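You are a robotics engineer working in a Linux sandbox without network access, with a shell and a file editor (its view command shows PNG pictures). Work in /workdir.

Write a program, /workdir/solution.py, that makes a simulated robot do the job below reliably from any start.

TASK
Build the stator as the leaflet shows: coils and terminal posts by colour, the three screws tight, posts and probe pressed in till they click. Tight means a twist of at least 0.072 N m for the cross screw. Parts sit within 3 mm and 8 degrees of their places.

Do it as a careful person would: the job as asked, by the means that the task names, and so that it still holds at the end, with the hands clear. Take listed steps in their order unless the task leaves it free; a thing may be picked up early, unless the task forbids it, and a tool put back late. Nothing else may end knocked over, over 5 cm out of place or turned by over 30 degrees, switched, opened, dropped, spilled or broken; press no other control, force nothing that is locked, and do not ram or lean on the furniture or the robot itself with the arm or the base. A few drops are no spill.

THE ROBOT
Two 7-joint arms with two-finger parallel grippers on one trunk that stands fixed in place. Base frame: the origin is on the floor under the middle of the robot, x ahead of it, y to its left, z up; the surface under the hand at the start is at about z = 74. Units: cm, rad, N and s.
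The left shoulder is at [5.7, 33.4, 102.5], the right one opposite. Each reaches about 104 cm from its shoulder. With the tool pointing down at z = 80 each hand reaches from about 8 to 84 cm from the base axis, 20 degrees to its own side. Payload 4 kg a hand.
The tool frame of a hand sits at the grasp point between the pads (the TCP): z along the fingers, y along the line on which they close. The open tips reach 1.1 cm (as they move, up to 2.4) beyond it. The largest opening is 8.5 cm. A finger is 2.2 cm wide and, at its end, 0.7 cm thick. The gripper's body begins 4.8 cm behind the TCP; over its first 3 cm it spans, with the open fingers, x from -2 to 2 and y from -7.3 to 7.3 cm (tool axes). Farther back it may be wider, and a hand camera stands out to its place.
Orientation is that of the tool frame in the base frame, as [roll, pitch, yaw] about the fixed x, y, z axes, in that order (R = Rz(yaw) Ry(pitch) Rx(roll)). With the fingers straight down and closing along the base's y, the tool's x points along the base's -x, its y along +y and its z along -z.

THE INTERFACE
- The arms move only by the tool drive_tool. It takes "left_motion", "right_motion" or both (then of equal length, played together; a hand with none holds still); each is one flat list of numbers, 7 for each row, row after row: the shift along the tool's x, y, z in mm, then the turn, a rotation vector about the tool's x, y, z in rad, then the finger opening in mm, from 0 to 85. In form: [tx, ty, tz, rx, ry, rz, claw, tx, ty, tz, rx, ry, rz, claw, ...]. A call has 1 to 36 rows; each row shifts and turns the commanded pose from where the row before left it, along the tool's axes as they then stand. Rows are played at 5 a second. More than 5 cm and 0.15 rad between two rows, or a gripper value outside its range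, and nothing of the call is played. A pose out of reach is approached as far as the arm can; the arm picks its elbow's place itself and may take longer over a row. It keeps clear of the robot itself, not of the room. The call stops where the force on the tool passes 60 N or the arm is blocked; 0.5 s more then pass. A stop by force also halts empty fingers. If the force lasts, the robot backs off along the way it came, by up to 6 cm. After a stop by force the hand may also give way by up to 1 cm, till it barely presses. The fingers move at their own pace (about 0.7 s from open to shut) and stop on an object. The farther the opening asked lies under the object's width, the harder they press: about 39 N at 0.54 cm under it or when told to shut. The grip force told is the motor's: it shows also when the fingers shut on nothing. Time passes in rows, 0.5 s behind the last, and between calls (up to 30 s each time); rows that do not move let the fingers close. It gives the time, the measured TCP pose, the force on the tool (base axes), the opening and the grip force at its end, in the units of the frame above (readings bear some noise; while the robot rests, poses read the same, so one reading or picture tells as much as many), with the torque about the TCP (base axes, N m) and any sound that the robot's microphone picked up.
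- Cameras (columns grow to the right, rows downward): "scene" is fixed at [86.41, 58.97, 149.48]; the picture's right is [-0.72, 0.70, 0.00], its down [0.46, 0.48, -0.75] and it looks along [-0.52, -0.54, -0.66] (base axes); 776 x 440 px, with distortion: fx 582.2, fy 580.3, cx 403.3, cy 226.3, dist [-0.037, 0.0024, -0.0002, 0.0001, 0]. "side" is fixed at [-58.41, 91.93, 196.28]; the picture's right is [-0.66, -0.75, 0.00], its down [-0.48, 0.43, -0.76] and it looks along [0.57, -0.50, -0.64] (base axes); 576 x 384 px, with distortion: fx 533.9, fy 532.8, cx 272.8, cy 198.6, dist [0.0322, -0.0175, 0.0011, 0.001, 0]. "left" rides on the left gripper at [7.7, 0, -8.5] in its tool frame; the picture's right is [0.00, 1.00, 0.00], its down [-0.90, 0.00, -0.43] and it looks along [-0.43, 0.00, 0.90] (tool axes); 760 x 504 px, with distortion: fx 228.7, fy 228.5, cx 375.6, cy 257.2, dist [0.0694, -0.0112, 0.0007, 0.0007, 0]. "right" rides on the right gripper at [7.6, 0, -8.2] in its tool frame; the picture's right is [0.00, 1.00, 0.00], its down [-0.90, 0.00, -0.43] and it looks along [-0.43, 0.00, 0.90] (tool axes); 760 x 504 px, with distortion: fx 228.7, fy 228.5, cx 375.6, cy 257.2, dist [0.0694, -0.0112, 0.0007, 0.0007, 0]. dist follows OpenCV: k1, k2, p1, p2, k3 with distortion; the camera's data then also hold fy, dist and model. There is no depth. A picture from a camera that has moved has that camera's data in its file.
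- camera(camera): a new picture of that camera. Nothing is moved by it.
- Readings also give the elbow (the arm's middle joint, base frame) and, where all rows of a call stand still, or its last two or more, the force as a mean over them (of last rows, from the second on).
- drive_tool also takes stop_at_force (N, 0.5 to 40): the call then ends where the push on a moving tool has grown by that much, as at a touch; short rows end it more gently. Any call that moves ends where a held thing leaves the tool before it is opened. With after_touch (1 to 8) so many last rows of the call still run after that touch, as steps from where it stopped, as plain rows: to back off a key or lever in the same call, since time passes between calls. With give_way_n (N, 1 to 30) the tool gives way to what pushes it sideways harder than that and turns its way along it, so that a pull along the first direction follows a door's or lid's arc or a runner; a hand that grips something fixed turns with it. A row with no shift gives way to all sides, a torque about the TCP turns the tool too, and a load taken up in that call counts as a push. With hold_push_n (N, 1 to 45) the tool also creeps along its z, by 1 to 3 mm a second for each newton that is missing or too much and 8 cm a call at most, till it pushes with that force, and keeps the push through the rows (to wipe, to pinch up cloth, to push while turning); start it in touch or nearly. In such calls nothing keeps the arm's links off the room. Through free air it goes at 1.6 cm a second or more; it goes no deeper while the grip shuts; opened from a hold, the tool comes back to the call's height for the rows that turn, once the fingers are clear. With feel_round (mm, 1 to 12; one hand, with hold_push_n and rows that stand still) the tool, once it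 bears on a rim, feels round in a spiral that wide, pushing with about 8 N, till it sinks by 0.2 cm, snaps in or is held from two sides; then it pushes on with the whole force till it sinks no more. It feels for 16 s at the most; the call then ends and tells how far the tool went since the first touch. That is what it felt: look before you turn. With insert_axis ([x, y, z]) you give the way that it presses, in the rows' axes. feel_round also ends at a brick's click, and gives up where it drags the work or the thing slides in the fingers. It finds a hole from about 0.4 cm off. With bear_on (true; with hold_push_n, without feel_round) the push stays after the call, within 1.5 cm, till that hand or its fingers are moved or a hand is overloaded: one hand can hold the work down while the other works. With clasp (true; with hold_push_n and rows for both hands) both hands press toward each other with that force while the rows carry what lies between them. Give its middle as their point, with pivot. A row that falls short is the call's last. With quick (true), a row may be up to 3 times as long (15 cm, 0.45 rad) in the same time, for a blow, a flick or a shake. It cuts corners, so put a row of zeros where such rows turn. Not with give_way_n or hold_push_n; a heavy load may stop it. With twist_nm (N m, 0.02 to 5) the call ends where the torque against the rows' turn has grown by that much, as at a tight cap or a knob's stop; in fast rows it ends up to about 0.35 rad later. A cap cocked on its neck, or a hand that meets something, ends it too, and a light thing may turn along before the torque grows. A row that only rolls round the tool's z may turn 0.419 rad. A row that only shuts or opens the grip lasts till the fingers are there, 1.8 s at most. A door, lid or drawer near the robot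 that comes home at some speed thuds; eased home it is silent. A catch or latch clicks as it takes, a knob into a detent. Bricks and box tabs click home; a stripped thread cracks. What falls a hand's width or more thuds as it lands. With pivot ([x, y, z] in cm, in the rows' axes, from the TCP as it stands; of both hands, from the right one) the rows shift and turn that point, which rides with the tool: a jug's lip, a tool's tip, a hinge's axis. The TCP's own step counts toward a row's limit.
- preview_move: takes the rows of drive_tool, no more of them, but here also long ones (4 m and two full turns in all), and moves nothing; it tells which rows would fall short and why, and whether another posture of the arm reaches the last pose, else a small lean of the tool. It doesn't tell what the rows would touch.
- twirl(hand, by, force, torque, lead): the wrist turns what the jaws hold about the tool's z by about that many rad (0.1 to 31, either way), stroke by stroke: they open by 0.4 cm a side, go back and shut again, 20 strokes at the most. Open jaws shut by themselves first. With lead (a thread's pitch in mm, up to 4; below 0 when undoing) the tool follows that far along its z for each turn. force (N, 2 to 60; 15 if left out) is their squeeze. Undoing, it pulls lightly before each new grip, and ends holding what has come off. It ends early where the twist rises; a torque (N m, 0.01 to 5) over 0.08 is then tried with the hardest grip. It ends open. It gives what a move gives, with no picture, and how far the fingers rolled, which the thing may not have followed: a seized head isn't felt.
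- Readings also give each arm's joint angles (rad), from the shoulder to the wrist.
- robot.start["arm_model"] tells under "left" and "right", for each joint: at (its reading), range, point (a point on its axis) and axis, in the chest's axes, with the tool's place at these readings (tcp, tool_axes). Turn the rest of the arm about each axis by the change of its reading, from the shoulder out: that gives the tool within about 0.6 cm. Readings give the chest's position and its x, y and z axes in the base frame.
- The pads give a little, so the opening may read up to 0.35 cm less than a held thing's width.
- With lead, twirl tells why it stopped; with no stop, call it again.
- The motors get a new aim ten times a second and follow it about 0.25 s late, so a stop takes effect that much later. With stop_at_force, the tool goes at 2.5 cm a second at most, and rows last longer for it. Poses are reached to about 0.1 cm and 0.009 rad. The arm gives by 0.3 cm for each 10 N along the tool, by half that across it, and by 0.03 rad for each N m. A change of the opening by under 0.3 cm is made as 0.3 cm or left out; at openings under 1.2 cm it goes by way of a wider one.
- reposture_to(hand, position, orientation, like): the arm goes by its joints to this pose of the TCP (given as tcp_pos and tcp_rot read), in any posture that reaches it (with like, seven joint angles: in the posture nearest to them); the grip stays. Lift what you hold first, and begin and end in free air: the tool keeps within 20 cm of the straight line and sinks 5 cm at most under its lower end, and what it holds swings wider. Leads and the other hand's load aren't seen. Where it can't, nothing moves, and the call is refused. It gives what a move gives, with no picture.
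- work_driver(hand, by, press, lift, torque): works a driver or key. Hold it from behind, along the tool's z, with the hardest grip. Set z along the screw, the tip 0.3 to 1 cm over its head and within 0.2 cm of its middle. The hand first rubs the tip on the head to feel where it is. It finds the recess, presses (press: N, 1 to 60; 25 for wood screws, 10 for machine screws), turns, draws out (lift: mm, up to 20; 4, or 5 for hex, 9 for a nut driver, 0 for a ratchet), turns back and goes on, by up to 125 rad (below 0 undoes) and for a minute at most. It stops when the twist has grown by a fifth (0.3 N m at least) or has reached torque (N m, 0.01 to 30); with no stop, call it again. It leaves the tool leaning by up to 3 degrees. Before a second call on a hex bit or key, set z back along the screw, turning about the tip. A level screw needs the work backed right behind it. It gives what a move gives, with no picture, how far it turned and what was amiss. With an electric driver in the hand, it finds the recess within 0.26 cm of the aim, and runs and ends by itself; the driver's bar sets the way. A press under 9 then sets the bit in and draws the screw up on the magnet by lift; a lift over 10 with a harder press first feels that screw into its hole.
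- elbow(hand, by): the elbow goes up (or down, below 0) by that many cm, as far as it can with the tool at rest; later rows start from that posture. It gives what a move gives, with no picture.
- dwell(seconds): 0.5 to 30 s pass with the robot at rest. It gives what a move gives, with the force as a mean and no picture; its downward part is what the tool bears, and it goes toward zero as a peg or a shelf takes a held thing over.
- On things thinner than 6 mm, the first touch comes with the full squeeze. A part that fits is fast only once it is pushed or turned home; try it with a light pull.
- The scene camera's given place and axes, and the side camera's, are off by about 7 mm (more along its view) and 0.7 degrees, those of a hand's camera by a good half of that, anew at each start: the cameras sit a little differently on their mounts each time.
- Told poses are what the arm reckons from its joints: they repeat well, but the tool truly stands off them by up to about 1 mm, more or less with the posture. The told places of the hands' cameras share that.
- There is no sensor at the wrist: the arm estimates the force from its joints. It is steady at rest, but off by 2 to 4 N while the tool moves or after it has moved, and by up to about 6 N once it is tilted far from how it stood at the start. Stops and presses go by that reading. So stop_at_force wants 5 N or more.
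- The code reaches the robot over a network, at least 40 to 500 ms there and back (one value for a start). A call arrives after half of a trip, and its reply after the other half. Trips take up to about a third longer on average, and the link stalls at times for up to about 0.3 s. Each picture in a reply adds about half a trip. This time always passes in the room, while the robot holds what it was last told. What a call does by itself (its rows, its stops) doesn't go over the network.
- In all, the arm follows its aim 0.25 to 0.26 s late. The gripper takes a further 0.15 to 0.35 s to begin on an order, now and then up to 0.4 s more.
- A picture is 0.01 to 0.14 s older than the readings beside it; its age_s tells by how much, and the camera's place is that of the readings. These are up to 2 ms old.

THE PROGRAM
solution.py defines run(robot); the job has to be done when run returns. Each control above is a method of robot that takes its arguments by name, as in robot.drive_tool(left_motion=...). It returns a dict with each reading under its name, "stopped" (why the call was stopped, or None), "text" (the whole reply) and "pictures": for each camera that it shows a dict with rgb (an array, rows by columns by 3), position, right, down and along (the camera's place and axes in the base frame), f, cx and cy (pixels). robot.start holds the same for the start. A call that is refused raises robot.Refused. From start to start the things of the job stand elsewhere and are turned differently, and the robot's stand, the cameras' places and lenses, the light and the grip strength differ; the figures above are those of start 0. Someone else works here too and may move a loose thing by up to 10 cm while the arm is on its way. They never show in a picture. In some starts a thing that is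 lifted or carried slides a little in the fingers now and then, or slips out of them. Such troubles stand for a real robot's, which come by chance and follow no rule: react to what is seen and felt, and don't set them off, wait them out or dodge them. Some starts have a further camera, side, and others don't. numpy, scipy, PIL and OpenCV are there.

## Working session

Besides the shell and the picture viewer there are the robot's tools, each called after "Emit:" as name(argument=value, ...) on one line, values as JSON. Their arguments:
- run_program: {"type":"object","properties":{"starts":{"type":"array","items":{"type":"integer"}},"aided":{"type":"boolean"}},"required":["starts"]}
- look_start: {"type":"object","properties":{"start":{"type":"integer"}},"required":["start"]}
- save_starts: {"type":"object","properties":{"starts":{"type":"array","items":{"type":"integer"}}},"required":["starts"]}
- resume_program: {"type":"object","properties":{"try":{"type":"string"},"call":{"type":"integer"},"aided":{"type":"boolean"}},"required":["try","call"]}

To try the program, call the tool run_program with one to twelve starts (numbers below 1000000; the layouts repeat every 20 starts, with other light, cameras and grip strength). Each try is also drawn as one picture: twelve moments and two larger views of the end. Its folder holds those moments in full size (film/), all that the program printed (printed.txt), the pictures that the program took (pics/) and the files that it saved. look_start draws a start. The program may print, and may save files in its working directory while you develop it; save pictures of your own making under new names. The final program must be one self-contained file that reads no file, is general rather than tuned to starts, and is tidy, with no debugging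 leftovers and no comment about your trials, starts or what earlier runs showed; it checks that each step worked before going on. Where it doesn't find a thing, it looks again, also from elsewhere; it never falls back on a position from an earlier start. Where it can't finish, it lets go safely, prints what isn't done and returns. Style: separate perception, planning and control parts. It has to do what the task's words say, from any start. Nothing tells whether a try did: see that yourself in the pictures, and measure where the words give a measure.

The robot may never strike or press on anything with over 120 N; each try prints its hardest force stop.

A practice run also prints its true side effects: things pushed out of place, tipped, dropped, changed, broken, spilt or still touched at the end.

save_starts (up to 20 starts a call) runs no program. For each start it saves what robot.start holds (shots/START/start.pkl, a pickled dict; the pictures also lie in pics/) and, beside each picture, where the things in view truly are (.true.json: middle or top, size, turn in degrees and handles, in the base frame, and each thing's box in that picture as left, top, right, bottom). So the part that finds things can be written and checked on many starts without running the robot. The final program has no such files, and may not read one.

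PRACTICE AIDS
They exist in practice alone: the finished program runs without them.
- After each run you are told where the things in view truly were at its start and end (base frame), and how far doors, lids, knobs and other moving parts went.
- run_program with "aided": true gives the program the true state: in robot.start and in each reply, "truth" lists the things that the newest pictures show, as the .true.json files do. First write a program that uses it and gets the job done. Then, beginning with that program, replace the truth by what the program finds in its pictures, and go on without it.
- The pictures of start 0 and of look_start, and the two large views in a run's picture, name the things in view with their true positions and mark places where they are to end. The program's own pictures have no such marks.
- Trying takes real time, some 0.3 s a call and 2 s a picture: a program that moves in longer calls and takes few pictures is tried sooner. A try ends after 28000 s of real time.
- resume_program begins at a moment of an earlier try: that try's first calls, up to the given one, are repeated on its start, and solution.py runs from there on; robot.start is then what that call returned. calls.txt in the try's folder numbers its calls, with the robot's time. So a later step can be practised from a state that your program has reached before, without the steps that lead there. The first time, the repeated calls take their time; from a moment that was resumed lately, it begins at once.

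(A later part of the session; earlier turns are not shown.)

```bash
cd /workdir; cat src/32_tasks.py
```

```text
HOVER, CARRY, BACK_OFF = 8.0, 3.0, 5.0
# How far a hand may lean, and by how much that is turned aside from the way to its shoulder.
LEANS = rad([(0, 0), (7, 0), (13, 0), (20, 0), (27, 0), (10, 75), (10, -75), (20, 75), (20, -75)])


@dataclass
class Grasp:
    """The tool's pose in a part's frame once shut on it, the part's width there, and the opening before.

    A low grasp has its fingertips so near the bench that they first feel for it; then it may sidle towards the part.
    Slack is doubt about the width. For a lengthwise grasp it doesn't matter which end is which.
    Fingers that shut on nothing try again, deeper by the reserve.
    """
    tool: np.ndarray
    width: float
    opening: float
    cost: float = 0.0
    low: bool = False
    slack: float = 0.0
    sidle: float = 0.0
    lengthwise: bool = False
    reserve: float = 0.0


def radial_grasps(angle, inner, outer, tips, leans=(0,)):
    """Grasps from above across a curved part, between two radii."""
    width = outer - inner
    return [Grasp(turn(z=angle) @ upright(inner + width / 2, 0, tips, yaw) @ turn(y=lean) @ frame(DOWN)
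                  @ shift(z=-fingertip(width)), width, width + 1.1, 8 * abs(lean))
            for yaw in (-np.pi / 2, np.pi / 2) for lean in leans]


COIL_GRASPS = radial_grasps(0, COIL_OUTER - COIL_WIDTH, COIL_OUTER, COIL_GRIP, rad([0, -9, 9]))
RING_GRASPS = [grasp for angle in rad([0, 68, 112, 180, 235, 305])
               for grasp in radial_grasps(angle, np.sqrt(RING_INNER ** 2 - PAD_HALF_WIDTH ** 2), RING_OUTER, 0.15)]


def low_grasps(thing, ground, held, width, opening, toward, leans):
    """Grasps with the fingertips down at the bench; the hand leans toward a point, for more reach or room.

    Ground is a frame on the bench between the pads, which must reach past the held points of the thing.
    """
    centre, held = ground[:3, 3], apply(thing.pose, held)
    corners = [(x * PAD_HALF_WIDTH, y * (opening / 2 + PAD_THICKNESS), fingertip(opening))
               for x in (-1, 1) for y in (-1, 1)]
    grasps = []
    for flip, (lean, aside) in itertools.product((0, np.pi), leans):
        tool = ground @ turn(z=flip) @ frame(DOWN) @ shift(z=-fingertip(width))
        tool = leaned(tool, np.r_[centre[:2], held[:, 2].max()], apply(about(centre, turn(z=aside)), toward), lean)
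        tool = raised(tool, centre[2] + 0.08 - apply(tool, corners)[:, 2].min())
        depth = fingertip(width) - apply(inverse(tool), held)[:, 2].max()
        if depth > 0.15:
            grasps.append(Grasp(inverse(thing.pose) @ tool, width, opening, 4 * lean + ramp(depth, 0.4, 0), True))
    return grasps


def below(thing, station):
    """A frame on the bench below a height on a lying peg, with x towards its head."""
    return thing.pose @ inverse(thing.kind.rest) @ shift(x=station - thing.kind.peg.length / 2)


def footing(thing):
    """The height of what a lying peg or coil rests on."""
    if thing.kind.peg:
        return below(thing, 0)[2, 3]
    return apply(thing.pose, np.r_[COIL_CORNERS, COIL_CORNERS + COIL_TOP * UP])[:, 2].min()


def cross_grasps(thing, station, play, shoulder, leans):
    """Grasps across a lying peg, with the pads' middle at a height on it."""
    peg = thing.kind.peg
    low, high, radius, _ = max((section for section in peg.sections
                                if section[0] < station + 0.8 and section[1] > station - 0.8), key=lambda s: s[2])
    if peg.width(station - PAD_HALF_WIDTH - 0.1, station + PAD_HALF_WIDTH + 0.1) > 2 * radius + 0.2:
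        return []
    held = np.clip(station + 0.7 * (peg is SCREW), low, high)
    return low_grasps(thing, below(thing, station), [held * UP], 2 * radius, 2 * radius + play, shoulder, leans)


def toppled_grasps(thing, shoulder):
    """Grasps across a coil that has fallen over. A hand that leans toward the pin can stand it up again."""
    held = [(COIL_MIDDLE[0], 0, 2.8)]
    middle, corners = apply(thing.pose, held[0]), apply(thing.pose, COIL_CORNERS + 2.8 * UP)
    ground = upright(*middle[:2], footing(thing), np.arctan2(thing.pose[1, 2], thing.pose[0, 2]))
    sides = apply(inverse(ground), corners)[:, 1]
    ground = ground @ shift(y=(sides.min() + sides.max()) / 2)
    ways = ((apply(ground, (50, 0, 0)), rad([(15, 0), (25, 0), (35, 0), (45, 0)])), (shoulder, LEANS))
    return [replace(grasp, cost=0.3 * grasp.cost, slack=0.4) for toward, leans in ways
            for grasp in low_grasps(thing, ground, held, 3.45, 5.5, toward, leans)]


def middle_grasps(thing, shoulder):
    """Wide grasps across a small peg's middle that take it however it comes to lie between the pads."""
    peg = thing.kind.peg
    return [replace(grasp, slack=0.75, lengthwise=True)
            for grasp in low_grasps(thing, below(thing, peg.length / 2), [peg.middle], 1.3, 2.7, shoulder, LEANS)]


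def waist_grasps(thing, shoulder):
    """Grasps of a lying peg that leave its head free for the other hand."""
    peg = thing.kind.peg
    return cross_grasps(thing, peg.waist, 1.1, shoulder, LEANS[:1] if peg is SCREW else LEANS[:2])


def head_grasp(peg, lean):
    """The grasp from beyond a peg's head. A leaning hand holds it nearer the pads' lower corner."""
    width = peg.width(peg.neck, peg.neck + PAD_LENGTH)
    tool = shift(z=peg.neck) @ turn(y=lean) @ frame(DOWN) @ shift(np.clip(2 * lean, -0.5, 0.5), 0, -fingertip(width))
    return Grasp(tool, width, width + 1.3, 8 * abs(lean), reserve=0.25)


def spun(grasp, count=12):
    """A grasp of a peg, from all sides."""
    return [replace(grasp, tool=turn(z=yaw) @ grasp.tool) for yaw in np.arange(count) * 2 * np.pi / count]


def any_grasps(thing, shoulder):
    """All the ways to take a thing up as it lies or stands."""
    peg = thing.kind.peg
    if thing.kind is RING:
        return RING_GRASPS
    if not peg:
        return COIL_GRASPS if thing.stands else toppled_grasps(thing, shoulder)
    if thing.stands:
        return [grasp for lean in rad([0, -10, 10, -20, 20]) for grasp in spun(head_grasp(peg, lean))]
    if peg is DRIVER:
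        return [replace(grasp, cost=grasp.cost + 0.25 * abs(station - peg.waist))
                for station in (peg.waist, 16.6, 8.8, 6.0, 3.2)
                for grasp in cross_grasps(thing, station, 1.3, shoulder, LEANS)]
    return [grasp for station in np.arange(-0.3, peg.length + 0.5, 0.45)
            for grasp in cross_grasps(thing, station, 0.8, shoulder, LEANS)]


def end_grasps(thing, shoulder):
    """Grasps from end to end, for a peg or coil that lies along something. They may be askew and off the middle."""
    if thing.stands or thing.kind is SCREWDRIVER:
        return []
    peg = thing.kind.peg
    ends = np.array([0 * UP, peg.length * UP] if peg else [(COIL_MIDDLE[0], 0, z) for z in (0, 5.7)])
    first, last = apply(thing.pose, ends)
    middle = upright(*(first + last)[:2] / 2, footing(thing), np.arctan2(*(last - first)[1::-1]) + np.pi / 2)
    length, doubt, grasps = ends[1, 2], 0 if peg else 0.5, []
    for skew, side in itertools.product((0, -0.3, 0.3, -0.6, 0.6), (0, -0.6, 0.6, -1.3, 1.3)):
        width = length * np.cos(skew) + (0.5 if peg else 2.0) * abs(skew)
        grasps += [replace(grasp, cost=grasp.cost + 1 + abs(side) + 2 * abs(skew), slack=doubt + 0.4 * abs(skew),
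                           sidle=0.7 * abs(side), lengthwise=True)
                   for grasp in low_grasps(thing, middle @ turn(z=skew) @ shift(x=side), ends, width,
                                           min(width + 1.3 + doubt, WIDEST), shoulder, LEANS[:5])]
    return grasps


def restings(kind, by_head):
    """How a thing may be left on the bench, best first, with its middle over the origin and the bench at zero.

    A peg that is held by its head is left aslant on its tip, to lie down.
    """
    poses = [shift(z=0.1) @ turn(y=0.3)] if by_head else [guise.rest for guise in (kind, *kind.toppled)]
    return [shift(*apply(pose, kind.middle) * [-1, -1, 0]) @ pose for pose in poses]


@dataclass
class Transfer:
    """A way for an arm to take a thing up, with the posture above it; then perhaps a goal and its posture."""
    cost: float
    arm: object
    thing: Thing
    grasp: Grasp
    first: np.ndarray
    goal: int = None
    last: np.ndarray = None


def plan_picks(arm, planner, thing, grasps):
    """The ways for an arm to take a thing up, best first. Those like one that was tried in vain come late."""
    tools = [thing.pose @ grasp.tool for grasp in grasps if not thing.defies_grip]
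    postures, costs = planner.descents(tools, [grasp.opening for grasp in grasps], HOVER)
    costs += [sum(1.0 * all(np.less(apart(tool, vain), (1.5, 0.4))) for vain in thing.tried[1:]) for tool in tools]
    return sorted((Transfer(cost + grasp.cost, arm, thing, grasp, posture)
                   for grasp, posture, cost in zip(grasps, postures, costs) if np.isfinite(cost)),
                  key=lambda pick: pick.cost)


def plan_placing(picks, planner, goals):
    """The best of the picks that can be brought to one of some goals, or None."""
    pairs = list(itertools.product(picks, range(len(goals))))
    postures, costs = planner.descents([goals[k] @ pick.grasp.tool for pick, k in pairs],
                                       [pick.grasp.width + 0.5 for pick, _ in pairs], HOVER)
    return cheapest(replace(pick, cost=pick.cost + cost + 0.04 * np.abs(posture - pick.first).sum(), goal=k,
                            last=posture) for (pick, k), posture, cost in zip(pairs, postures, costs))


def cheapest(plans):
    return min((plan for plan in plans if plan and np.isfinite(plan.cost)), key=lambda plan: plan.cost, default=None)


@dataclass
class Stance:
    """A pose of the tool, and the posture in which the arm comes to it or above it."""
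    cost: float
    arm: object
    tool: np.ndarray
    posture: np.ndarray


def plan_stance(arm, planner, tools, gap, height, costs=0.0):
    """The best of some poses for the tool to come down to from a height."""
    postures, more = planner.descents(tools, [gap] * len(tools), height)
    best = np.argmin(more + costs)
    return Stance((more + costs)[best], arm, tools[best], postures[best])


def plan_poke(arm, planner, point, tip, gap, height, heading=0.0):
    """The best way to bring a tip, given in the tool frame, down on a point, leaning as little as can be."""
    for lean in rad(np.r_[0:17:2, 22, 28]):
        tools = [leaned(upright(*point, yaw) @ frame(DOWN) @ shift(*-tip), point, planner.kinematics.shoulder, lean)
                 for yaw in heading + np.arange(12) * np.pi / 6]
        stance = plan_stance(arm, planner, tools, gap, height, 30 * lean)
        if np.isfinite(stance.cost):
            break
    return stance


def viewpoints(arm, planner, target, depth):
    """For each of twelve yaws, the best stance to look down on a point from."""
    leans = np.array([0, 0.25, 0.5])
    poses = [leaned(upright(*target, yaw) @ frame(DOWN) @ shift(-4, 0, -depth), target, planner.kinematics.shoulder,
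                    lean) for yaw in np.arange(12) * np.pi / 6 for lean in leans]
    postures, costs = planner.postures(poses)
    costs = np.where(planner.hand_room(poses, 4.0) > 2.5, costs, np.inf).reshape(12, -1) + 2 * leans
    return [Stance(costs.flat[k], arm, poses[k], postures[k]) for k in np.arange(12) * len(leans) + costs.argmin(1)]


def views_all_round(stances, roll):
    """Up to three of twelve viewpoints whose yaws differ widely, in the order of least turning from a roll."""
    triples = [[stance for stance in (stances[(first + k * apart_by) % 12] for k in range(3))
                if np.isfinite(stance.cost)] for first in range(12) for apart_by in (3, 4)]

    def cost(triple):
        rolls = [stance.posture[6] for stance in triple]
        return sum(stance.cost - 3 for stance in triple) + 0.05 * (max(rolls, default=0) - min(rolls, default=0))

    return sorted(min(triples, key=cost), key=lambda stance: -stance.posture[6] * np.sign(roll))


@dataclass
class Meeting:
    """Where a peg stands upright between a level hand at its waist and a hand at its head."""
    pose: np.ndarray
    waist: Grasp
    level: Stance
    above: Stance


def plan_meeting(giver, level, taker, above, kind, waist, head, spots):
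    """Plans a handover over one of some (x, y, z, cost), given both arms with their planners and grasps."""
    facing = turn(z=-np.arctan2(waist.tool[1, 2], waist.tool[0, 2]))
    height = (facing @ waist.tool)[2, 3]
    poses = np.array([upright(x, y, z - height, heading) for x, y, z, _ in spots
                      for heading in np.arange(16) * np.pi / 8])
    tools, extra = poses @ facing @ waist.tool, np.repeat(np.array(spots)[:, 3], 16)
    inward = -tools[:, 1, 2] * np.sign(level.kinematics.shoulder[1])
    roomy = np.flatnonzero((inward > 0.6) & (level.hand_room(tools, waist.opening) > 2.5)
                           & (level.surroundings.clearance(place_balls(poses, kind.balls)) > 2.5))
    postures, costs = level.stroke_costs([[tools[k], tools[k] @ shift(z=-BACK_OFF)] for k in roomy])
    costs += extra[roomy] + 0.6 * ramp(postures[:, 5], 0.9, 0.3)
    for index in np.argsort(costs)[:np.isfinite(costs).sum()]:
        pose, stance = poses[roomy[index]], Stance(costs[index], giver, tools[roomy[index]], postures[index])
        balls = np.r_[level.kinematics.links(stance.posture)[0] + [0, 0, 0, 4],
                      place_balls(stance.tool, hand_balls(waist.width))[0]]
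        beside = Planner(above.kinematics, above.joints, above.surroundings.with_balls(balls))
        heads = [pose @ turn(z=side * np.pi / 2) @ head.tool for side in (-1, 1)]
        other = plan_stance(taker, beside, heads, head.opening, HOVER)
        if np.isfinite(other.cost):
            return Meeting(pose @ facing, waist, stance, other)
    return None
```

```bash
cd /workdir; cat src/30_planning.py; cat dev/hooks.py; cat dev/lg.sh; cat dev/build.py
```

```text
# ======================================================================================
# Planning: what the arms can reach, what is in their way, and how to get there
# ======================================================================================

class Kinematics:
    """One arm's model. All methods work on many postures at once."""

    def __init__(self, model, chest):
        self.zero = np.array(model["at"])
        self.low, self.high = np.array(model["range"]).T + np.array([[0.1], [-0.1]])
        self.low[[3, 5]], self.high[0] = (0.22, 0.15), 1.22
        self.points = apply(chest, model["point"])
        self.axes = unit(np.array(model["axis"]) @ chest[:3, :3].T)
        tool_axes = Rotation.from_matrix(np.array(model["tool_axes"]).T).as_matrix()
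        self.tool = chest @ frame(tool_axes, model["tcp"])
        self.shoulder = self.points[1]
        self.column = np.array([[*(self.shoulder - depth * UP), 5.5] for depth in (0, 8, 16, 24)])

    def forward(self, joints):
        """The joints' places and axes, and the tool's pose."""
        angles = np.atleast_2d(joints) - self.zero
        moved = np.tile(np.eye(4), (len(angles), 1, 1))
        points, axes = [], []
        for angle, point, axis in zip(angles.T, self.points, self.axes):
            points.append(moved[:, :3, :3] @ point + moved[:, :3, 3])
            axes.append(moved[:, :3, :3] @ axis)
            cross = np.cross(np.eye(3), axis)
            link = np.tile(np.eye(4), (len(angles), 1, 1))
            link[:, :3, :3] += (np.sin(angle)[:, None, None] * cross
                                + (1 - np.cos(angle))[:, None, None] * (cross @ cross))
            link[:, :3, 3] = point - link[:, :3, :3] @ point
            moved = moved @ link
        return np.stack(points, 1), np.stack(axes, 1), moved @ self.tool

    def solve(self, poses, seeds, rounds=30):
        """Postures near the seeds that reach the poses, and which of them do."""
        joints = np.clip(np.atleast_2d(seeds), self.low, self.high)
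        poses = np.broadcast_to(poses, (len(joints), 4, 4))
        for count in range(rounds + 1):
            points, axes, tools = self.forward(joints)
            twist = Rotation.from_matrix(poses[:, :3, :3] @ tools[:, :3, :3].transpose(0, 2, 1))
            error = np.c_[(poses[:, :3, 3] - tools[:, :3, 3]) / 30, twist.as_rotvec()]
            if count == rounds:
                return joints, np.linalg.norm(error, axis=1) < 0.002
            columns = np.concatenate([np.cross(axes, tools[:, None, :3, 3] - points) / 30, axes], 2)
            jacobian = columns.transpose(0, 2, 1)
            damping = 1e-4 + 0.05 * (error ** 2).sum(1)
            pseudo = columns @ np.linalg.inv(jacobian @ columns + damping[:, None, None] * np.eye(6))
            ease = -0.3 * self.strain(joints)[1] * (count < rounds - 8)
            change = ease + (pseudo @ (error - (jacobian @ ease[..., None])[..., 0])[..., None])[..., 0]
            change /= np.maximum(1, np.abs(change).max(1, keepdims=True) / 0.5)
            joints = np.clip(joints + change, self.low, self.high)

    def carry(self, places, seeds):
        """Postures that bring the tool to places with the wrist left as in the seeds, and which do."""
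        joints, moving = np.array(seeds), [0, 1, 3]
        for _ in range(12):
            points, axes, tools = self.forward(joints)
            error = places - tools[:, :3, 3]
            columns = np.cross(axes, tools[:, None, :3, 3] - points)[:, moving]
            system = columns @ columns.transpose(0, 2, 1) + 30 * np.eye(3)
            joints[:, moving] += np.clip(np.linalg.solve(system, columns @ error[..., None])[..., 0], -0.3, 0.3)
            joints = np.clip(joints, self.low, self.high)
        return joints, np.linalg.norm(error, axis=1) < 4

    def strain(self, joints):
        """How far the elbow is swung out and joints crowd their limits; also the gradient."""
        over = np.maximum(joints - self.high + 0.35, 0) - np.maximum(self.low + 0.35 - joints, 0)
        swing = joints * [0, 0, 1, 0, 0, 0, 0]
        return (2 * over ** 2 + 0.25 * swing ** 2).sum(-1), 4 * over + 0.5 * swing

    def seeds(self, pose):
        """Elbow-up postures that face the pose, with the wrist turned various ways."""
        wrist = apply(pose, [0, 0, -31]) - self.points[0]
        heading = np.clip(np.arctan2(wrist[1], wrist[0]) * np.sign(self.axes[0, 2]), -2, 2)
        rolls = (0,) if pose[2, 2] < -0.8 else (-1.7, 1.7)
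        return np.array([[heading, 0.7, 0, 1.5, roll, 1.1, spin] for roll in rolls for spin in (-2, 0, 2)])

    def links(self, joints):
        """Balls (x, y, z, radius) along the upper arm and forearm."""
        points = self.forward(joints)[0]
        centres = np.stack([points[:, a] + t * (points[:, b] - points[:, a])
                            for a, b in ((1, 3), (3, 5)) for t in np.linspace(0.2, 1, 5)], 1)
        return np.concatenate([centres, np.full(centres.shape[:2] + (1,), 5.5)], 2)


def hand_balls(gap):
    """Balls (x, y, z, radius) that cover the hand and wrist, in the tool frame."""
    tip, half, skin = fingertip(gap), gap / 2, PAD_THICKNESS / 2
    finger = [(x, half + skin, tip - z, skin)
              for x in np.linspace(-1, 1, 4) * (PAD_HALF_WIDTH - skin) for z in (skin, 1.0, 1.7, 2.4)]
    finger += [(0, half + 0.8, tip - 3.9, 1.3), (0, half + 1.5, tip - 5.4, 1.7),
               (0, 3.3 + gap / 4, -5.5, 2.0), (0, 4.0 + gap / 7, -8.0, 2.0), (0, 1.6, -7.0, 2.3),
               (7.8, 1.2, -9.0, 2.6)]
    wrist = [(0, 0, z, 4.8) for z in (-12, -16, -20, -25, -30)] + [(6, 0, -17, 3.5), (4.5, 0, -10.5, 2.4)]
    return np.r_[finger, np.array(finger) * [1, -1, 1, 1], wrist]


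class Surroundings:
    """What an arm has to keep clear of: the bench, convex solids and the other arm's balls."""

    def __init__(self, bench, solids, balls):
        self.bench, self.solids, self.balls = bench, solids, balls

    def with_balls(self, balls):
        return Surroundings(self.bench, self.solids, np.r_[self.balls, balls])

    def clearance(self, balls):
        """The least room that each set of balls has."""
        centres, radii = balls[..., :3], balls[..., 3]
        room = room_from(self.solids, centres)
        if len(self.balls):
            squares = ((centres ** 2).sum(-1)[..., None] - 2 * centres @ self.balls[:, :3].T
                       + (self.balls[:, :3] ** 2).sum(-1))
            room = np.minimum(room, (np.sqrt(np.maximum(squares, 0)) - self.balls[:, 3]).min(-1))
        above = centres[..., 2] - self.bench + np.where(radii < 0.5, 1.0, 0.0)
        return (np.minimum(room, above) - radii).min(-1)


class Planner:
    """Finds postures and routes for one arm, as it stands, in given surroundings."""

    def __init__(self, kinematics, joints, surroundings):
        self.kinematics, self.joints, self.surroundings = kinematics, joints, surroundings

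    def hand_room(self, poses, gap):
        return self.surroundings.clearance(place_balls(poses, hand_balls(gap)))

    def arm_is_clear(self, joints):
        return (self.surroundings.clearance(self.kinematics.links(joints)) > 2) & (np.abs(joints[:, 2]) < 1.6)

    def postures(self, poses):
        """The easiest posture for each pose and its cost, which is infinite out of reach."""
        arm = self.kinematics
        best, costs = np.tile(self.joints, (len(poses), 1)), np.full(len(poses), np.inf)
        near = [k for k, pose in enumerate(poses)
                if np.linalg.norm(apply(pose, [0, 0, -31]) - arm.shoulder) < 73.6]
        if not near:
            return best, costs
        seeds = [np.r_[arm.seeds(poses[k]), [self.joints]] for k in near]
        owners = np.repeat(near, [len(group) for group in seeds])
        joints, reached = arm.solve(np.array(poses)[owners], np.concatenate(seeds))
        reached &= self.arm_is_clear(joints)
        cost = arm.strain(joints)[0] + 0.04 * np.abs(joints - self.joints).sum(1)
        for owner, posture, value in zip(owners[reached], joints[reached], cost[reached]):
            if value < costs[owner]:
                best[owner], costs[owner] = posture, value
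        return best, costs

    def stroke_costs(self, strokes):
        """Postures and costs for strokes: lists of poses, passed in line from the first on."""
        if not len(strokes):
            return np.zeros((0, 7)), np.zeros(0)
        strokes = np.array(strokes)
        postures, costs = self.postures(strokes[:, 0])
        alive = np.flatnonzero(np.isfinite(costs))
        joints = postures[alive]
        for poses in strokes[alive, 1:].transpose(1, 0, 2, 3) if len(alive) else ():
            joints, reached = self.kinematics.solve(poses, joints, 14)
            costs[alive] += np.where(reached & self.arm_is_clear(joints), self.kinematics.strain(joints)[0], np.inf)
        return postures, costs

    def descents(self, tools, gaps, height):
        """Postures at a height above tool poses, and what it costs to go down from there."""
        room = np.array([self.hand_room(tool, gap)[0] for tool, gap in zip(tools, gaps)])
        postures, costs = np.tile(self.joints, (len(tools), 1)), np.full(len(tools), np.inf)
        free = np.flatnonzero(room > 0.03)
        postures[free], costs[free] = self.stroke_costs([[raised(tools[k], height), tools[k]] for k in free])
        return postures, costs + 0.8 * ramp(room, 1.2, 0)

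    def way_is_clear(self, joints, tools, balls, margin):
        """Whether a way keeps its margin, or at least as much room as there is at its ends."""
        room = self.surroundings.clearance(np.concatenate(
            [place_balls(tools, balls), self.kinematics.links(joints)], 1))
        gone = [np.linalg.norm(tools[:, :3, 3] - end[:3, 3], axis=1) for end in tools[[0, -1]]]
        wanted = np.minimum(room[0] + 0.2 * gone[0], room[-1] + 0.2 * gone[1]) - 0.2
        return bool((room >= np.minimum(margin, wanted)).all())

    def hop_is_clear(self, first, last, balls, margin):
        """Whether the arm may go by its joints from one posture to another."""
        count = int(8 + 12 * np.abs(last - first).max())
        joints = np.linspace(first, last, count)
        tools = self.kinematics.forward(joints)[2]
        path = tools[:, :3, 3]
        return (np.linalg.norm(path - np.linspace(path[0], path[-1], count), axis=1).max() < 16
                and path[:, 2].min() > path[[0, -1], 2].min() - 3.5
                and self.way_is_clear(joints, tools, balls, margin))

    def line_is_clear(self, first, last, balls, margin):
        """Whether the tool may go straight from one pose to another."""
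        length, angle = apart(first, last)
        tools, joints = [first] + between(first, last, int(max(length / 2.5, angle / 0.15)) + 1), [self.joints]
        for tool in tools[1:]:
            posture, reached = self.kinematics.solve(tool, joints[-1], 8)
            if not reached[0]:
                return False
            joints.append(posture[0])
        return self.way_is_clear(np.array(joints), np.array(tools), balls, margin)

    def detours(self, goal):
        """Postures between the present one and the goal, higher up or to the side."""
        arm = self.kinematics
        ends = arm.forward([self.joints, goal])[2][:, :3, 3]
        outward = np.array([0, np.sign(arm.shoulder[1]), 0])
        places, seeds = [], []
        for t in np.linspace(0, 1, 7):
            place = ends[0] + t * (ends[1] - ends[0])
            back = unit((arm.shoulder - place) * [1, 1, 0])
            for lift, draw, side in ((0, 0, 0), (3, 0, 0), (1, 9, 0), (1, -9, 0), (1, -17, 0), (7, 0, 0), (13, 0, 0),
                                     (8, 8, 0), (10, 0, 16), (22, 0, 0), (22, 14, 0), (22, -12, 0)):
                places.append(place + lift * UP + draw * back + side * outward)
                seeds.append(self.joints + t * (goal - self.joints))
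        seeds = np.array(seeds)
        seeds[:, 5] = np.maximum(seeds[:, 5], 0.7)
        stops, reached = arm.carry(np.array(places), seeds)
        return stops[reached]

    def lanes(self, goal):
        """Postures all along the way and beside it, with the tool as high and as turned as at either end."""
        seeds = np.array([self.joints, goal])
        tools = self.kinematics.forward(seeds)[2]
        ends = tools[:, :3, 3]
        spots = ends[0] + grid(*[np.arange(-96, 97, 8.0)] * 2, 0)
        spots = np.r_[ends, spots[distance(spots[:, None], np.linspace(*ends, 12)).min(1) < 17]]
        stops = [(frame(tool[:3, :3], (*spot[:2], z)), seed) for tool, seed in zip(tools, seeds) if tool[2, 2] < -0.6
                 for z in np.unique(ends[:, 2].round(1)) for spot in spots]
        if not stops:
            return seeds[:0]
        postures, reached = self.kinematics.solve(*map(np.array, zip(*stops)), 20)
        return postures[reached & self.arm_is_clear(postures)]

    def hop_costs(self, nodes, risk):
        """What hops between postures cost: their time, or with a load their time and length weighed by risk."""
        times = 2.8 * np.abs(nodes[:, None] - nodes).max(2)
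        if not risk:
            return 1.1 + times
        costs, places = np.zeros_like(times), self.kinematics.forward(nodes)[2][:, :3, 3]
        for k, node in enumerate(nodes):
            joints = node + np.array([1, 3, 5])[:, None, None] / 6 * (nodes[k:] - node)
            risks = risk(self.kinematics.forward(joints.reshape(-1, 7))[2]).reshape(3, -1).mean(0)
            lengths = np.linalg.norm(places[k:] - places[k], axis=1)
            costs[k:, k] = costs[k, k:] = 0.3 + (0.2 + times[k, k:] + 0.12 * lengths) * (0.15 + risks)
        return costs

    def route(self, goal, balls, margin, risk=None):
        """Postures that lead to the goal posture by clear hops, or None. Hops are tested as they come in question."""
        stops = np.r_[self.detours(goal), self.lanes(goal)] if risk else self.detours(goal)
        room = self.surroundings.clearance(place_balls(self.kinematics.forward(np.r_[[goal], stops])[2], balls))
        nodes = np.r_[[self.joints, goal], stops[room[1:] > margin]]
        costs, clear = self.hop_costs(nodes, risk), {}
        for _ in range(400 if risk else 1500):
            following, path = dijkstra(costs, indices=1, return_predecessors=True)[1], [0]
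            if following[0] < 0:
                break
            while path[-1] != 1:
                path.append(following[path[-1]])
            for hop in sorted(zip(path, path[1:]), key=min):
                clear[hop] = hop in clear or self.hop_is_clear(*nodes[list(hop)], balls, margin)
                if not clear[hop]:
                    costs[hop] = costs[hop[::-1]] = np.inf
                    break
            else:
                return nodes[path[1:]]
        return self.route(goal, balls, margin) if risk else None


import pickle as _pickle
np.set_printoptions(precision=2, suppress=True, linewidth=200)
_count = [0, 0, 0.0]
_log = open("log.txt", "w", buffering=1)
_hops = open("hops.txt", "w", buffering=1)
def note(*a): print(f"[{_count[1]} t={_count[2]:.0f} v{_count[0]}]", *a, file=_log)
_call = Rig.call
def _logged(self, control, **arguments):
    _before = _count[2], np.abs(getattr(self, arguments["hand"]).joints - arguments["like"]).max() if control == "reposture_to" else 0
    try:
        reply = _call(self, control, **arguments)
    except Refusal as e:
        note(f"   {control} REFUSED {str(e)[:24]}", arguments.get("hand"), np.array(arguments.get("like", [])), *[a.joints for a in self.arms])
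        raise
    except Lost as e:
        _count[1] += 1; note("   LOST in", control, e.thing.kind.name, e.thing.middle, [a.gap for a in self.arms])
        raise
    _count[1] += 1; _count[2] = reply.get("clock") or _count[2]
    self.last = reply
    if control == "reposture_to":
        a = getattr(self, arguments["hand"])
        print(_count[1], round(_count[2] - _before[0], 1), round(_before[1], 2), round(np.abs(a.joints - arguments["like"]).max(), 2), a.load and a.load.kind.name, a.pose[:3, 3], file=_hops)
    extra = [l for l in reply["text"].splitlines() if l.strip() and not re.match(r"(clock|stops so far|left_|right_|chest|(left|right) joints allow)", l)]
    extra = [l for l in extra if not reply["stopped"] or reply["stopped"] not in l]
    if control != "camera" and (reply["stopped"] or extra):
        note(f"   {control}: {str(reply['stopped']).split('; the commanded')[0]} | {' '.join(extra)[:420]}")
    return reply
Rig.call = _logged
_update = Arm.update
def _forces(self, reply):
    _update(self, reply)
    if f"{self.name}_ft_force" in reply: self.force = np.array(reply[f"{self.name}_ft_force"], float)
Arm.update = _forces
_look = Arm.look
def _saving(self):
    view = _look(self)
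    _count[0] += 1
    r = self.rig.last
    pic = dict(r["pictures"][self.name])
    pic["rgb"] = cv2.imencode(".png", pic["rgb"])[1]
    hands = [(view.tool, view.gap), (self.other.pose, self.other.gap)]
    _pickle.dump(dict(pic=pic, hands=hands, error=self.mount.error.copy(), gains=self.mount.gains, truth=r.get("truth"), arm=self.name, joints=[a.joints for a in self.rig.arms], call=_count[1]), open(f"v{_count[0]:03d}.pkl", "wb"))
    return view
Arm.look = _saving
_KINDS = {k.name: k for k in [LEAFLET, *BIG_TO_SMALL]}
_STATE = None
def _plain(t): return t and {**t.__dict__, "kind": t.kind.name}
def _thing(d): return d and Thing(**{**d, "kind": _KINDS[d["kind"]]})
_HOLES = SCREW_HOLES + CLICK_HOLES
def note_truth(rig, thing):
    ts = [t for t in rig.last.get("truth") or [] if thing.kind.name.split()[-1] in t["name"] and distance(t["centre"], thing.middle) < 3]
    if ts:
        t = min(ts, key=lambda t: np.linalg.norm(t["centre"] - thing.middle))
        note("   truth", t["name"], np.array(t["centre"]) - thing.middle, "tilt", t["tilt"])
def checkpoint(job, steps=()):
    sc, h = job.scene, job.handler
    m = h.meeting and {**h.meeting.__dict__, **{k: {**getattr(h.meeting, k).__dict__} for k in ("waist", "level", "above")}}
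    for k in ("level", "above") if m else (): m[k]["arm"] = m[k]["arm"].name
    state = dict(things=[_plain(t) for t in sc.things], fitted=[_plain(t) for t in sc.fitted], bare=np.packbits(sc.bare), bench=sc.bench, count=_count[:],
                 arms=[dict(error=a.mount.error, gains=a.mount.gains, readings=a.mount.readings[-8:], load=_plain(a.load), claw=a.claw) for a in job.rig.arms],
                 left=len(steps), pegs={_HOLES.index(k): sc.fitted.index(v) for k, v in job.pegs.items()}, turned={_HOLES.index(k): v for k, v in job.turned.items()},
                 homes={k.name: v for k, v in h.homes.items()}, meeting=m)
    _pickle.dump(state, open(f"cp_{_count[1]}.pkl", "wb"))
    note("CHECKPOINT next:", steps[0][0] if steps else "-")
def restore(job, steps):
    if not _STATE: return steps
    import base64, zlib
    state = _pickle.loads(zlib.decompress(base64.b64decode(_STATE))); sc = job.scene
    sc.things, sc.fitted = [[_thing(d) for d in state[k]] for k in ("things", "fitted")]
    sc.bare = np.unpackbits(state["bare"])[:sc.bare.size].reshape(sc.bare.shape).astype(bool); sc.bench = state["bench"]; sc.surveyed = True
    _count[1:] = state["count"][1:]
    for a, d in zip(job.rig.arms, state["arms"]):
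        a.mount.error, a.mount.gains, a.mount.readings, a.load, a.claw = d["error"], d["gains"], d["readings"], _thing(d["load"]), d["claw"]
    job.pegs = {_HOLES[k]: sc.fitted[v] for k, v in state.get("pegs", {}).items()}
    job.turned.update({_HOLES[k]: v for k, v in state.get("turned", {}).items()})
    job.handler.homes = {_KINDS[k]: v for k, v in state.get("homes", {}).items()}
    m = state.get("meeting")
    if m:
        for k in ("level", "above"): m[k] = Stance(**{**m[k], "arm": getattr(job.rig, m[k]["arm"])})
        job.handler.meeting = Meeting(m["pose"], Grasp(**m["waist"]), m["level"], m["above"])
    return steps[len(steps) - state.get("left", len(steps) - len(sc.fitted) - 1):]
#!/bin/bash
# lg.sh run start from to : compact log between call numbers
awk -v a=$3 -v b=$4 '{n=substr($1,2)+0; if(n>=a&&n<=b) print}' /workdir/runs/0$1_start$2/log.txt | grep -v -E "${5:-XXXX}" | sed -E 's/np\.float64//g; s/ +/ /g; s/t=[0-9]+ //; s/drive_tool: //; s/\((left|right) hand\): //; s/the push on the tool has grown by/push+/' | cut -c1-${W:-150}
"""build.py dev [extra.py ...] [cp=runs/X/cp_N.pkl] | final: writes solution.py"""
import sys,glob,base64,zlib
mode=sys.argv[1]
files=sorted(glob.glob('/workdir/src/*.py'))
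if mode=='dev': files+=['/workdir/dev/hooks.py']+[a for a in sys.argv[2:] if a.endswith('.py')]
text=''.join(open(f).read() for f in files)
for a in sys.argv[2:]:
    if a.startswith('cp='): text+='_STATE = %r\n'%base64.b64encode(zlib.compress(open(a[3:],'rb').read()))
if mode=='final':
    import re
    text=''.join(l for l in text.splitlines(True) if not re.match(r'\s*(note\(|note_truth\(|checkpoint\(|steps = restore\()',l))
compile(text,'solution.py','exec')
open('/workdir/solution.py','w').write(text)
print(len(text.splitlines()),'lines')
```

```bash
cd /workdir; ls runs/053_start72 | grep -v '^v' | tr '\n' ' '; W=190 dev/lg.sh 53 72 560 700 "changed by as much" | head -90
```

```text
calls.txt cp_144.pkl cp_185.pkl cp_204.pkl cp_252.pkl cp_289.pkl cp_327.pkl cp_47.pkl cp_531.pkl cp_551.pkl cp_624.pkl cp_646.pkl cp_743.pkl cp_768.pkl cp_812.pkl cp_864.pkl cp_867.pkl cp_90.pkl film film.png hops.txt log.txt pics printed.txt solution.py [560 v71] bit -0.46 0.9 [-1.09 -0.03 15.51] 2.88
[566 v72] bit 0.06 0.88 [-0.65 -0.02 15.55] 2.88
[570 v73] housing [50.32 2.64 73.99] [-0.07 -0.01]
[573 v73] aim [49.17 -3.16 82.85] lean 0.4 [ 0.74 0.66 0.07 1.11 -0.04 1.36 0.38]
[574 v73] work_driver: the bit has slid off the head | turned: 0.0
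[577 v74] housing [50.32 2.67 74. ] [-0.06 -0.02]
[578 v74] aim [49.28 -3.37 82.83] lean 0.4 [ 0.67 0.67 -0.07 1.11 0.05 1.36 0.83]
[579 v74] work_driver: the bit has left its recess | turned: 2.81
[588 v75] bit -0.03 0.94 [-0.1 -0.02 15.54] 2.88
[590 v76] housing [50.35 2.65 74. ] [-0.06 -0.02]
[593 v76] aim [49.17 -3.24 82.77] lean 0.4 [ 0.7 0.66 0.02 1.11 -0.01 1.37 0.88]
[594 v76] work_driver: the bit has found no recess | turned: 0.0
[597 v77] housing [50.32 2.64 73.96] [-0.06 -0.02]
[600 v77] aim [49.15 -3.37 82.79] lean 0.3 [ 0.75 0.65 0.1 1.13 -0.06 1.36 -0.66]
[601 v77] work_driver: None | turned: 2.112
[602 v77] work_driver: the bit has left its recess | turned: 3.683
[609 v78] bit -0.0 1.0 [-0.2 -0.04 15.53] 2.88
[611 v79] housing [50.35 2.65 74. ] [-0.06 -0.01]
[614 v79] aim [49.13 -3.37 82.63] lean 0.5 [ 0.76 0.66 0.14 1.13 -0.09 1.36 1.98]
[615 v79] work_driver: it turns freely and follows no thread | turned: 9.983
[618 v80] housing [50.33 2.66 74. ] [-0.07 -0.02]
[619 v80] aim [49.15 -3.36 82.56] lean 0.4 [ 0.7 0.65 0.01 1.13 -0.01 1.35 2.45]
[620 v80] work_driver: None | turned: 13.893
[621 v80] work_driver: None | turned: 14.277
[622 v80] work_driver: the twist has grown | turned: 1.501
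[623 v80] work_driver: the twist has grown | turned: 0.087
[624 v80] CHECKPOINT next: laying the screwdriver down
[633 v80] taker gap 2.52 False [3.4 0.9 2.1] [-3.7 -1.3 -0.7]
[642 v80] put down -0.01 [ 45.86 -35.34 75.11]
[646 v80] CHECKPOINT next: blue post
[648 v81] lead 0.08659461112043965 [0.9 0.43 0. ]
[650 v82] lead 0.19131995775041533 [0.91 0.42 0. ]
[653 v83] pick blue post right [ 77.91 -25.02 74.71] 0.86 [0.04 0. 0.5 0.58] 0
[658 v83] gripped True -0.05 0.48 [-3.1 -2.1 1.2]
[668 v83] taker gap 1.4 False [-0.3 1.4 1.5] [ 5. -2.2 0.4]
[673 v84] housing [50.33 2.66 74. ] [-0.07 -0.02]
[676 v84] inserted [ 0.03 -0.03 -0.76] [ 0.7 -0.5 0.4]
[678 v85] housing [50.33 2.66 74. ] [-0.07 -0.02]
[682 v85] inserted [ 0. -0.02 -0.77] [0.4 0.1 1. ]
[683 v85] SETBACK blue post the blue post won't go into its hole
[685 v85] reposture_to: stopped the force on the tool passed its limit at 60 N (the readings are from after the stop) |
[685 v85] SETBACK in recovery a move was stopped: stopped the force on the tool passed its limit at 60 N (the readings are from after the stop); the commanded pose is now the measured one
[693 v85] put down -0.01 [ 50.03 -13.02 75.73]
[698 v86] searched blue post [ 54. -14. 74.02] [(array([ 50.79, -11.79, 74.71]), (0.86))]
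```

```bash
cd /workdir; W=230 dev/lg.sh 53 74 250 300 "changed by as much" | head -40; sed -n '262,272p' runs/053_start74/calls.txt | cut -c1-260
```

```text
[257 v39] head at screw -0.11 [-0.4 0.5 2.4] 0.71
[258 v39] CHECKPOINT next: screw 3
[262 v40] pick screw right [ 41.71 -32.05 74.33] 0.87 [0.34 0.08 0.42 1.17] 0
[267 v40] gripped True -0.07 0.39 [-0.6 1.5 0.5]
[268 v40] LOST in drive_tool screw [ 41.81 -32.13 74.53] [1.6, 0.0]
[268 v40] SETBACK screw 3 the screw has got away
[271 v41] searched screw [ 40. -28. 74.] [(array([ 43.41, -34.54, 74.33]), (0.9))]
[276 v43] pick screw right [ 43.34 -34.54 74.33] 0.83 [0.08 0.03 0.42 1.17] 0
[281 v43] gripped False -0.06 0.0 [-1. 0.6 5.1]
[287 v44] pick screw right [ 44.09 -33.2 74.33] 0.95 [1.25 0.3 0.42 1.17] 1
[293 v44] gripped True -0.07 0.39 [0.9 2. 1.8]
262 685.2 s camera
263 689.9 s drive_tool
264 691.2 s drive_tool
265 693.6 s drive_tool
266 696.6 s drive_tool
267 698.5 s drive_tool
268 699.7 s drive_tool
269 701.2 s drive_tool
270 703.6 s reposture_to
271 704.1 s camera
272 712.2 s reposture_to
```

```bash
cd /workdir; cat runs/053_start74/printed.txt | cut -c1-300 | head -20; grep -n "60 N" runs/053_start74/log.txt | cut -c1-300; grep -n "60 N" runs/053_start74/calls.txt | head; grep -c . runs/053_start74/calls.txt; W=200 dev/lg.sh 53 72 330 560 "changed by as much" | head -70
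```

```text
screw 3: the screw has got away
tightening screw 3: the screwdriver doesn't sit straight in the hand
The stator is built.
856
[332 v46] pick screwdriver right [ 44.88 -35.41 75.13] 0.83 [0.2 0. 2.72 0.04] 0
[337 v46] gripped True 0.0 2.84 [-1.5 -3.3 1.8]
[347 v46] taker gap 2.92 False [1.3 2.9 0.6] [-2.2 -0.6 3.2]
[357 v47] bit 0.05 0.99 [-0.1 -0.07 16.16] 2.92
[359 v48] housing [50.25 2.63 73.97] [-0.01 0. ]
[362 v48] aim [55.78 5.03 82.74] lean 0.0 [ 0.5 0.68 -0.03 1.07 0.02 1.4 0. ]
[363 v48] work_driver: the bit has left its recess | turned: 2.653
[366 v49] housing [50.31 2.67 73.97] [-0.01 -0. ]
[367 v49] aim [55.96 5.09 82.77] lean 0.3 [ 0.43 0.67 -0.16 1.09 0.1 1.38 2.57]
[368 v49] work_driver: the bit has slid off the head | turned: 0.367
[376 v50] bit -0.01 0.99 [-0.07 -0.06 16.15] 2.92
[378 v51] housing [50.24 2.64 74. ] [-0.03 -0. ]
[381 v51] aim [55.81 5.1 82.81] lean 0.1 [ 0.57 0.67 0.12 1.07 -0.08 1.4 -0.46]
[382 v51] work_driver: the bit has left its recess | turned: 2.601
[385 v52] housing [50.27 2.7 74. ] [-0.03 -0. ]
[387 v52] aim [55.85 5.16 82.75] lean 0.1 [ 0.28 0.72 -0.5 1.06 0.33 1.43 1.9 ]
[388 v52] work_driver: the bit has slid off the head | turned: 0.367
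[395 v53] bit -0.01 0.99 [-0.02 -0.04 16.14] 2.92
[397 v54] housing [50.26 2.6 74. ] [-0.03 -0.01]
[398 v54] aim [55.9 5.07 82.7 ] lean 0.3 [ 0.53 0.67 0.03 1.08 -0.01 1.38 -1.02]
[399 v54] work_driver: the bit has left its recess | turned: 2.513
[402 v55] housing [50.27 2.65 73.99] [-0.03 -0.01]
[405 v55] aim [55.77 5.13 82.7 ] lean 0.3 [ 0.46 0.68 -0.11 1.07 0.07 1.4 1.54]
[406 v55] work_driver: the bit has slid off the head | turned: 0.0
[414 v56] bit -0.6 0.83 [-0.23 -0.01 15.54] 2.88
[416 v57] housing [50.27 2.62 74. ] [-0.04 -0.01]
[419 v57] aim [55.91 5.03 82.71] lean 0.2 [ 0.53 0.68 0.04 1.09 -0.03 1.38 -0.49]
[420 v57] work_driver: the bit has left its recess | turned: 2.827
[423 v58] housing [50.29 2.65 73.98] [-0.04 -0.02]
[426 v58] aim [55.89 5.26 82.58] lean 0.1 [ 0.43 0.68 -0.17 1.1 0.11 1.37 2.57]
[427 v58] work_driver: the bit has slid off the head | turned: 0.367
[435 v59] bit -0.01 1.0 [-0.23 -0.02 15.53] 2.88
[437 v60] housing [50.23 2.66 74.01] [-0.06 -0.02]
[440 v60] aim [55.73 5.18 82.55] lean 0.0 [ 0.58 0.68 0.14 1.1 -0.09 1.37 -0.45]
[441 v60] work_driver: the bit has left its recess | turned: 2.88
[444 v61] housing [50.26 2.65 73.98] [-0.06 -0.01]
[447 v61] aim [55.71 5.16 82.49] lean 0.4 [ 0.27 0.72 -0.5 1.1 0.32 1.39 1.89]
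[448 v61] work_driver: the bit has left its recess | turned: 3.368
[455 v62] bit 0.0 1.0 [-0.23 -0. 15.53] 2.88
[457 v63] housing [50.29 2.65 74. ] [-0.06 -0.01]
[460 v63] aim [55.82 5.14 82.57] lean 0.1 [ 0.54 0.68 0.05 1.09 -0.03 1.37 1.08]
[461 v63] work_driver: the bit has slid off the head | turned: 0.087
[465 v64] housing [50.25 2.61 74.01] [-0.07 -0.01]
[466 v64] aim [55.86 5.17 82.58] lean 0.4 [ 0.58 0.67 0.15 1.1 -0.09 1.37 -0.96]
[467 v64] work_driver: the bit has found no recess | turned: 2.461
[468 v64] SETBACK tightening screw 1 the screw doesn't get tight
[478 v64] taker gap 2.72 False [-1.1 3.2 3.5] [-1.3 0.5 -1.1]
[489 v64] put down -0.0 [ 48.08 -10.95 75.18]
[499 v66] pick screwdriver right [ 47.97 -10.8 75.13] 0.8 [0.19 0.01 2.72 0.11] 0
[506 v66] gripped True 0.02 2.84 [-3.4 -0.5 4. ]
[516 v66] taker gap 3.0 False [-2. 1.4 0. ] [-2.6 0. 0.7]
[524 v67] bit -0.04 0.99 [-0.17 0.39 16.05] 3.0
[526 v68] housing [50.28 2.59 74.02] [-0.07 -0.02]
[527 v68] aim [55.89 5.12 82.54] lean 0.2 [ 0.5 0.67 -0.01 1.08 0. 1.38 0.02]
[528 v68] work_driver: None | turned: 10.681
[529 v68] work_driver: the twist has grown | turned: 10.908
[530 v68] work_driver: the twist has grown | turned: 0.087
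[531 v68] CHECKPOINT next: tightening screw 2
[539 v69] bit -0.04 1.0 [-0.58 0.01 16. ] 2.92
[542 v70] housing [50.29 2.58 74.02] [-0.07 -0.01]
[545 v70] aim [45.93 6.92 82.83] lean 0.5 [ 0.57 0.45 0.02 1.47 -0.02 1.23 -1.58]
[546 v70] work_driver: None | turned: 12.462
[547 v70] work_driver: None | turned: 13.369
[548 v70] work_driver: None | turned: 12.706
[549 v70] work_driver: the twist has grown | turned: 0.559
[550 v70] work_driver: the twist has grown | turned: 0.0
[551 v70] CHECKPOINT next: tightening screw 3
[560 v71] bit -0.46 0.9 [-1.09 -0.03 15.51] 2.88
```

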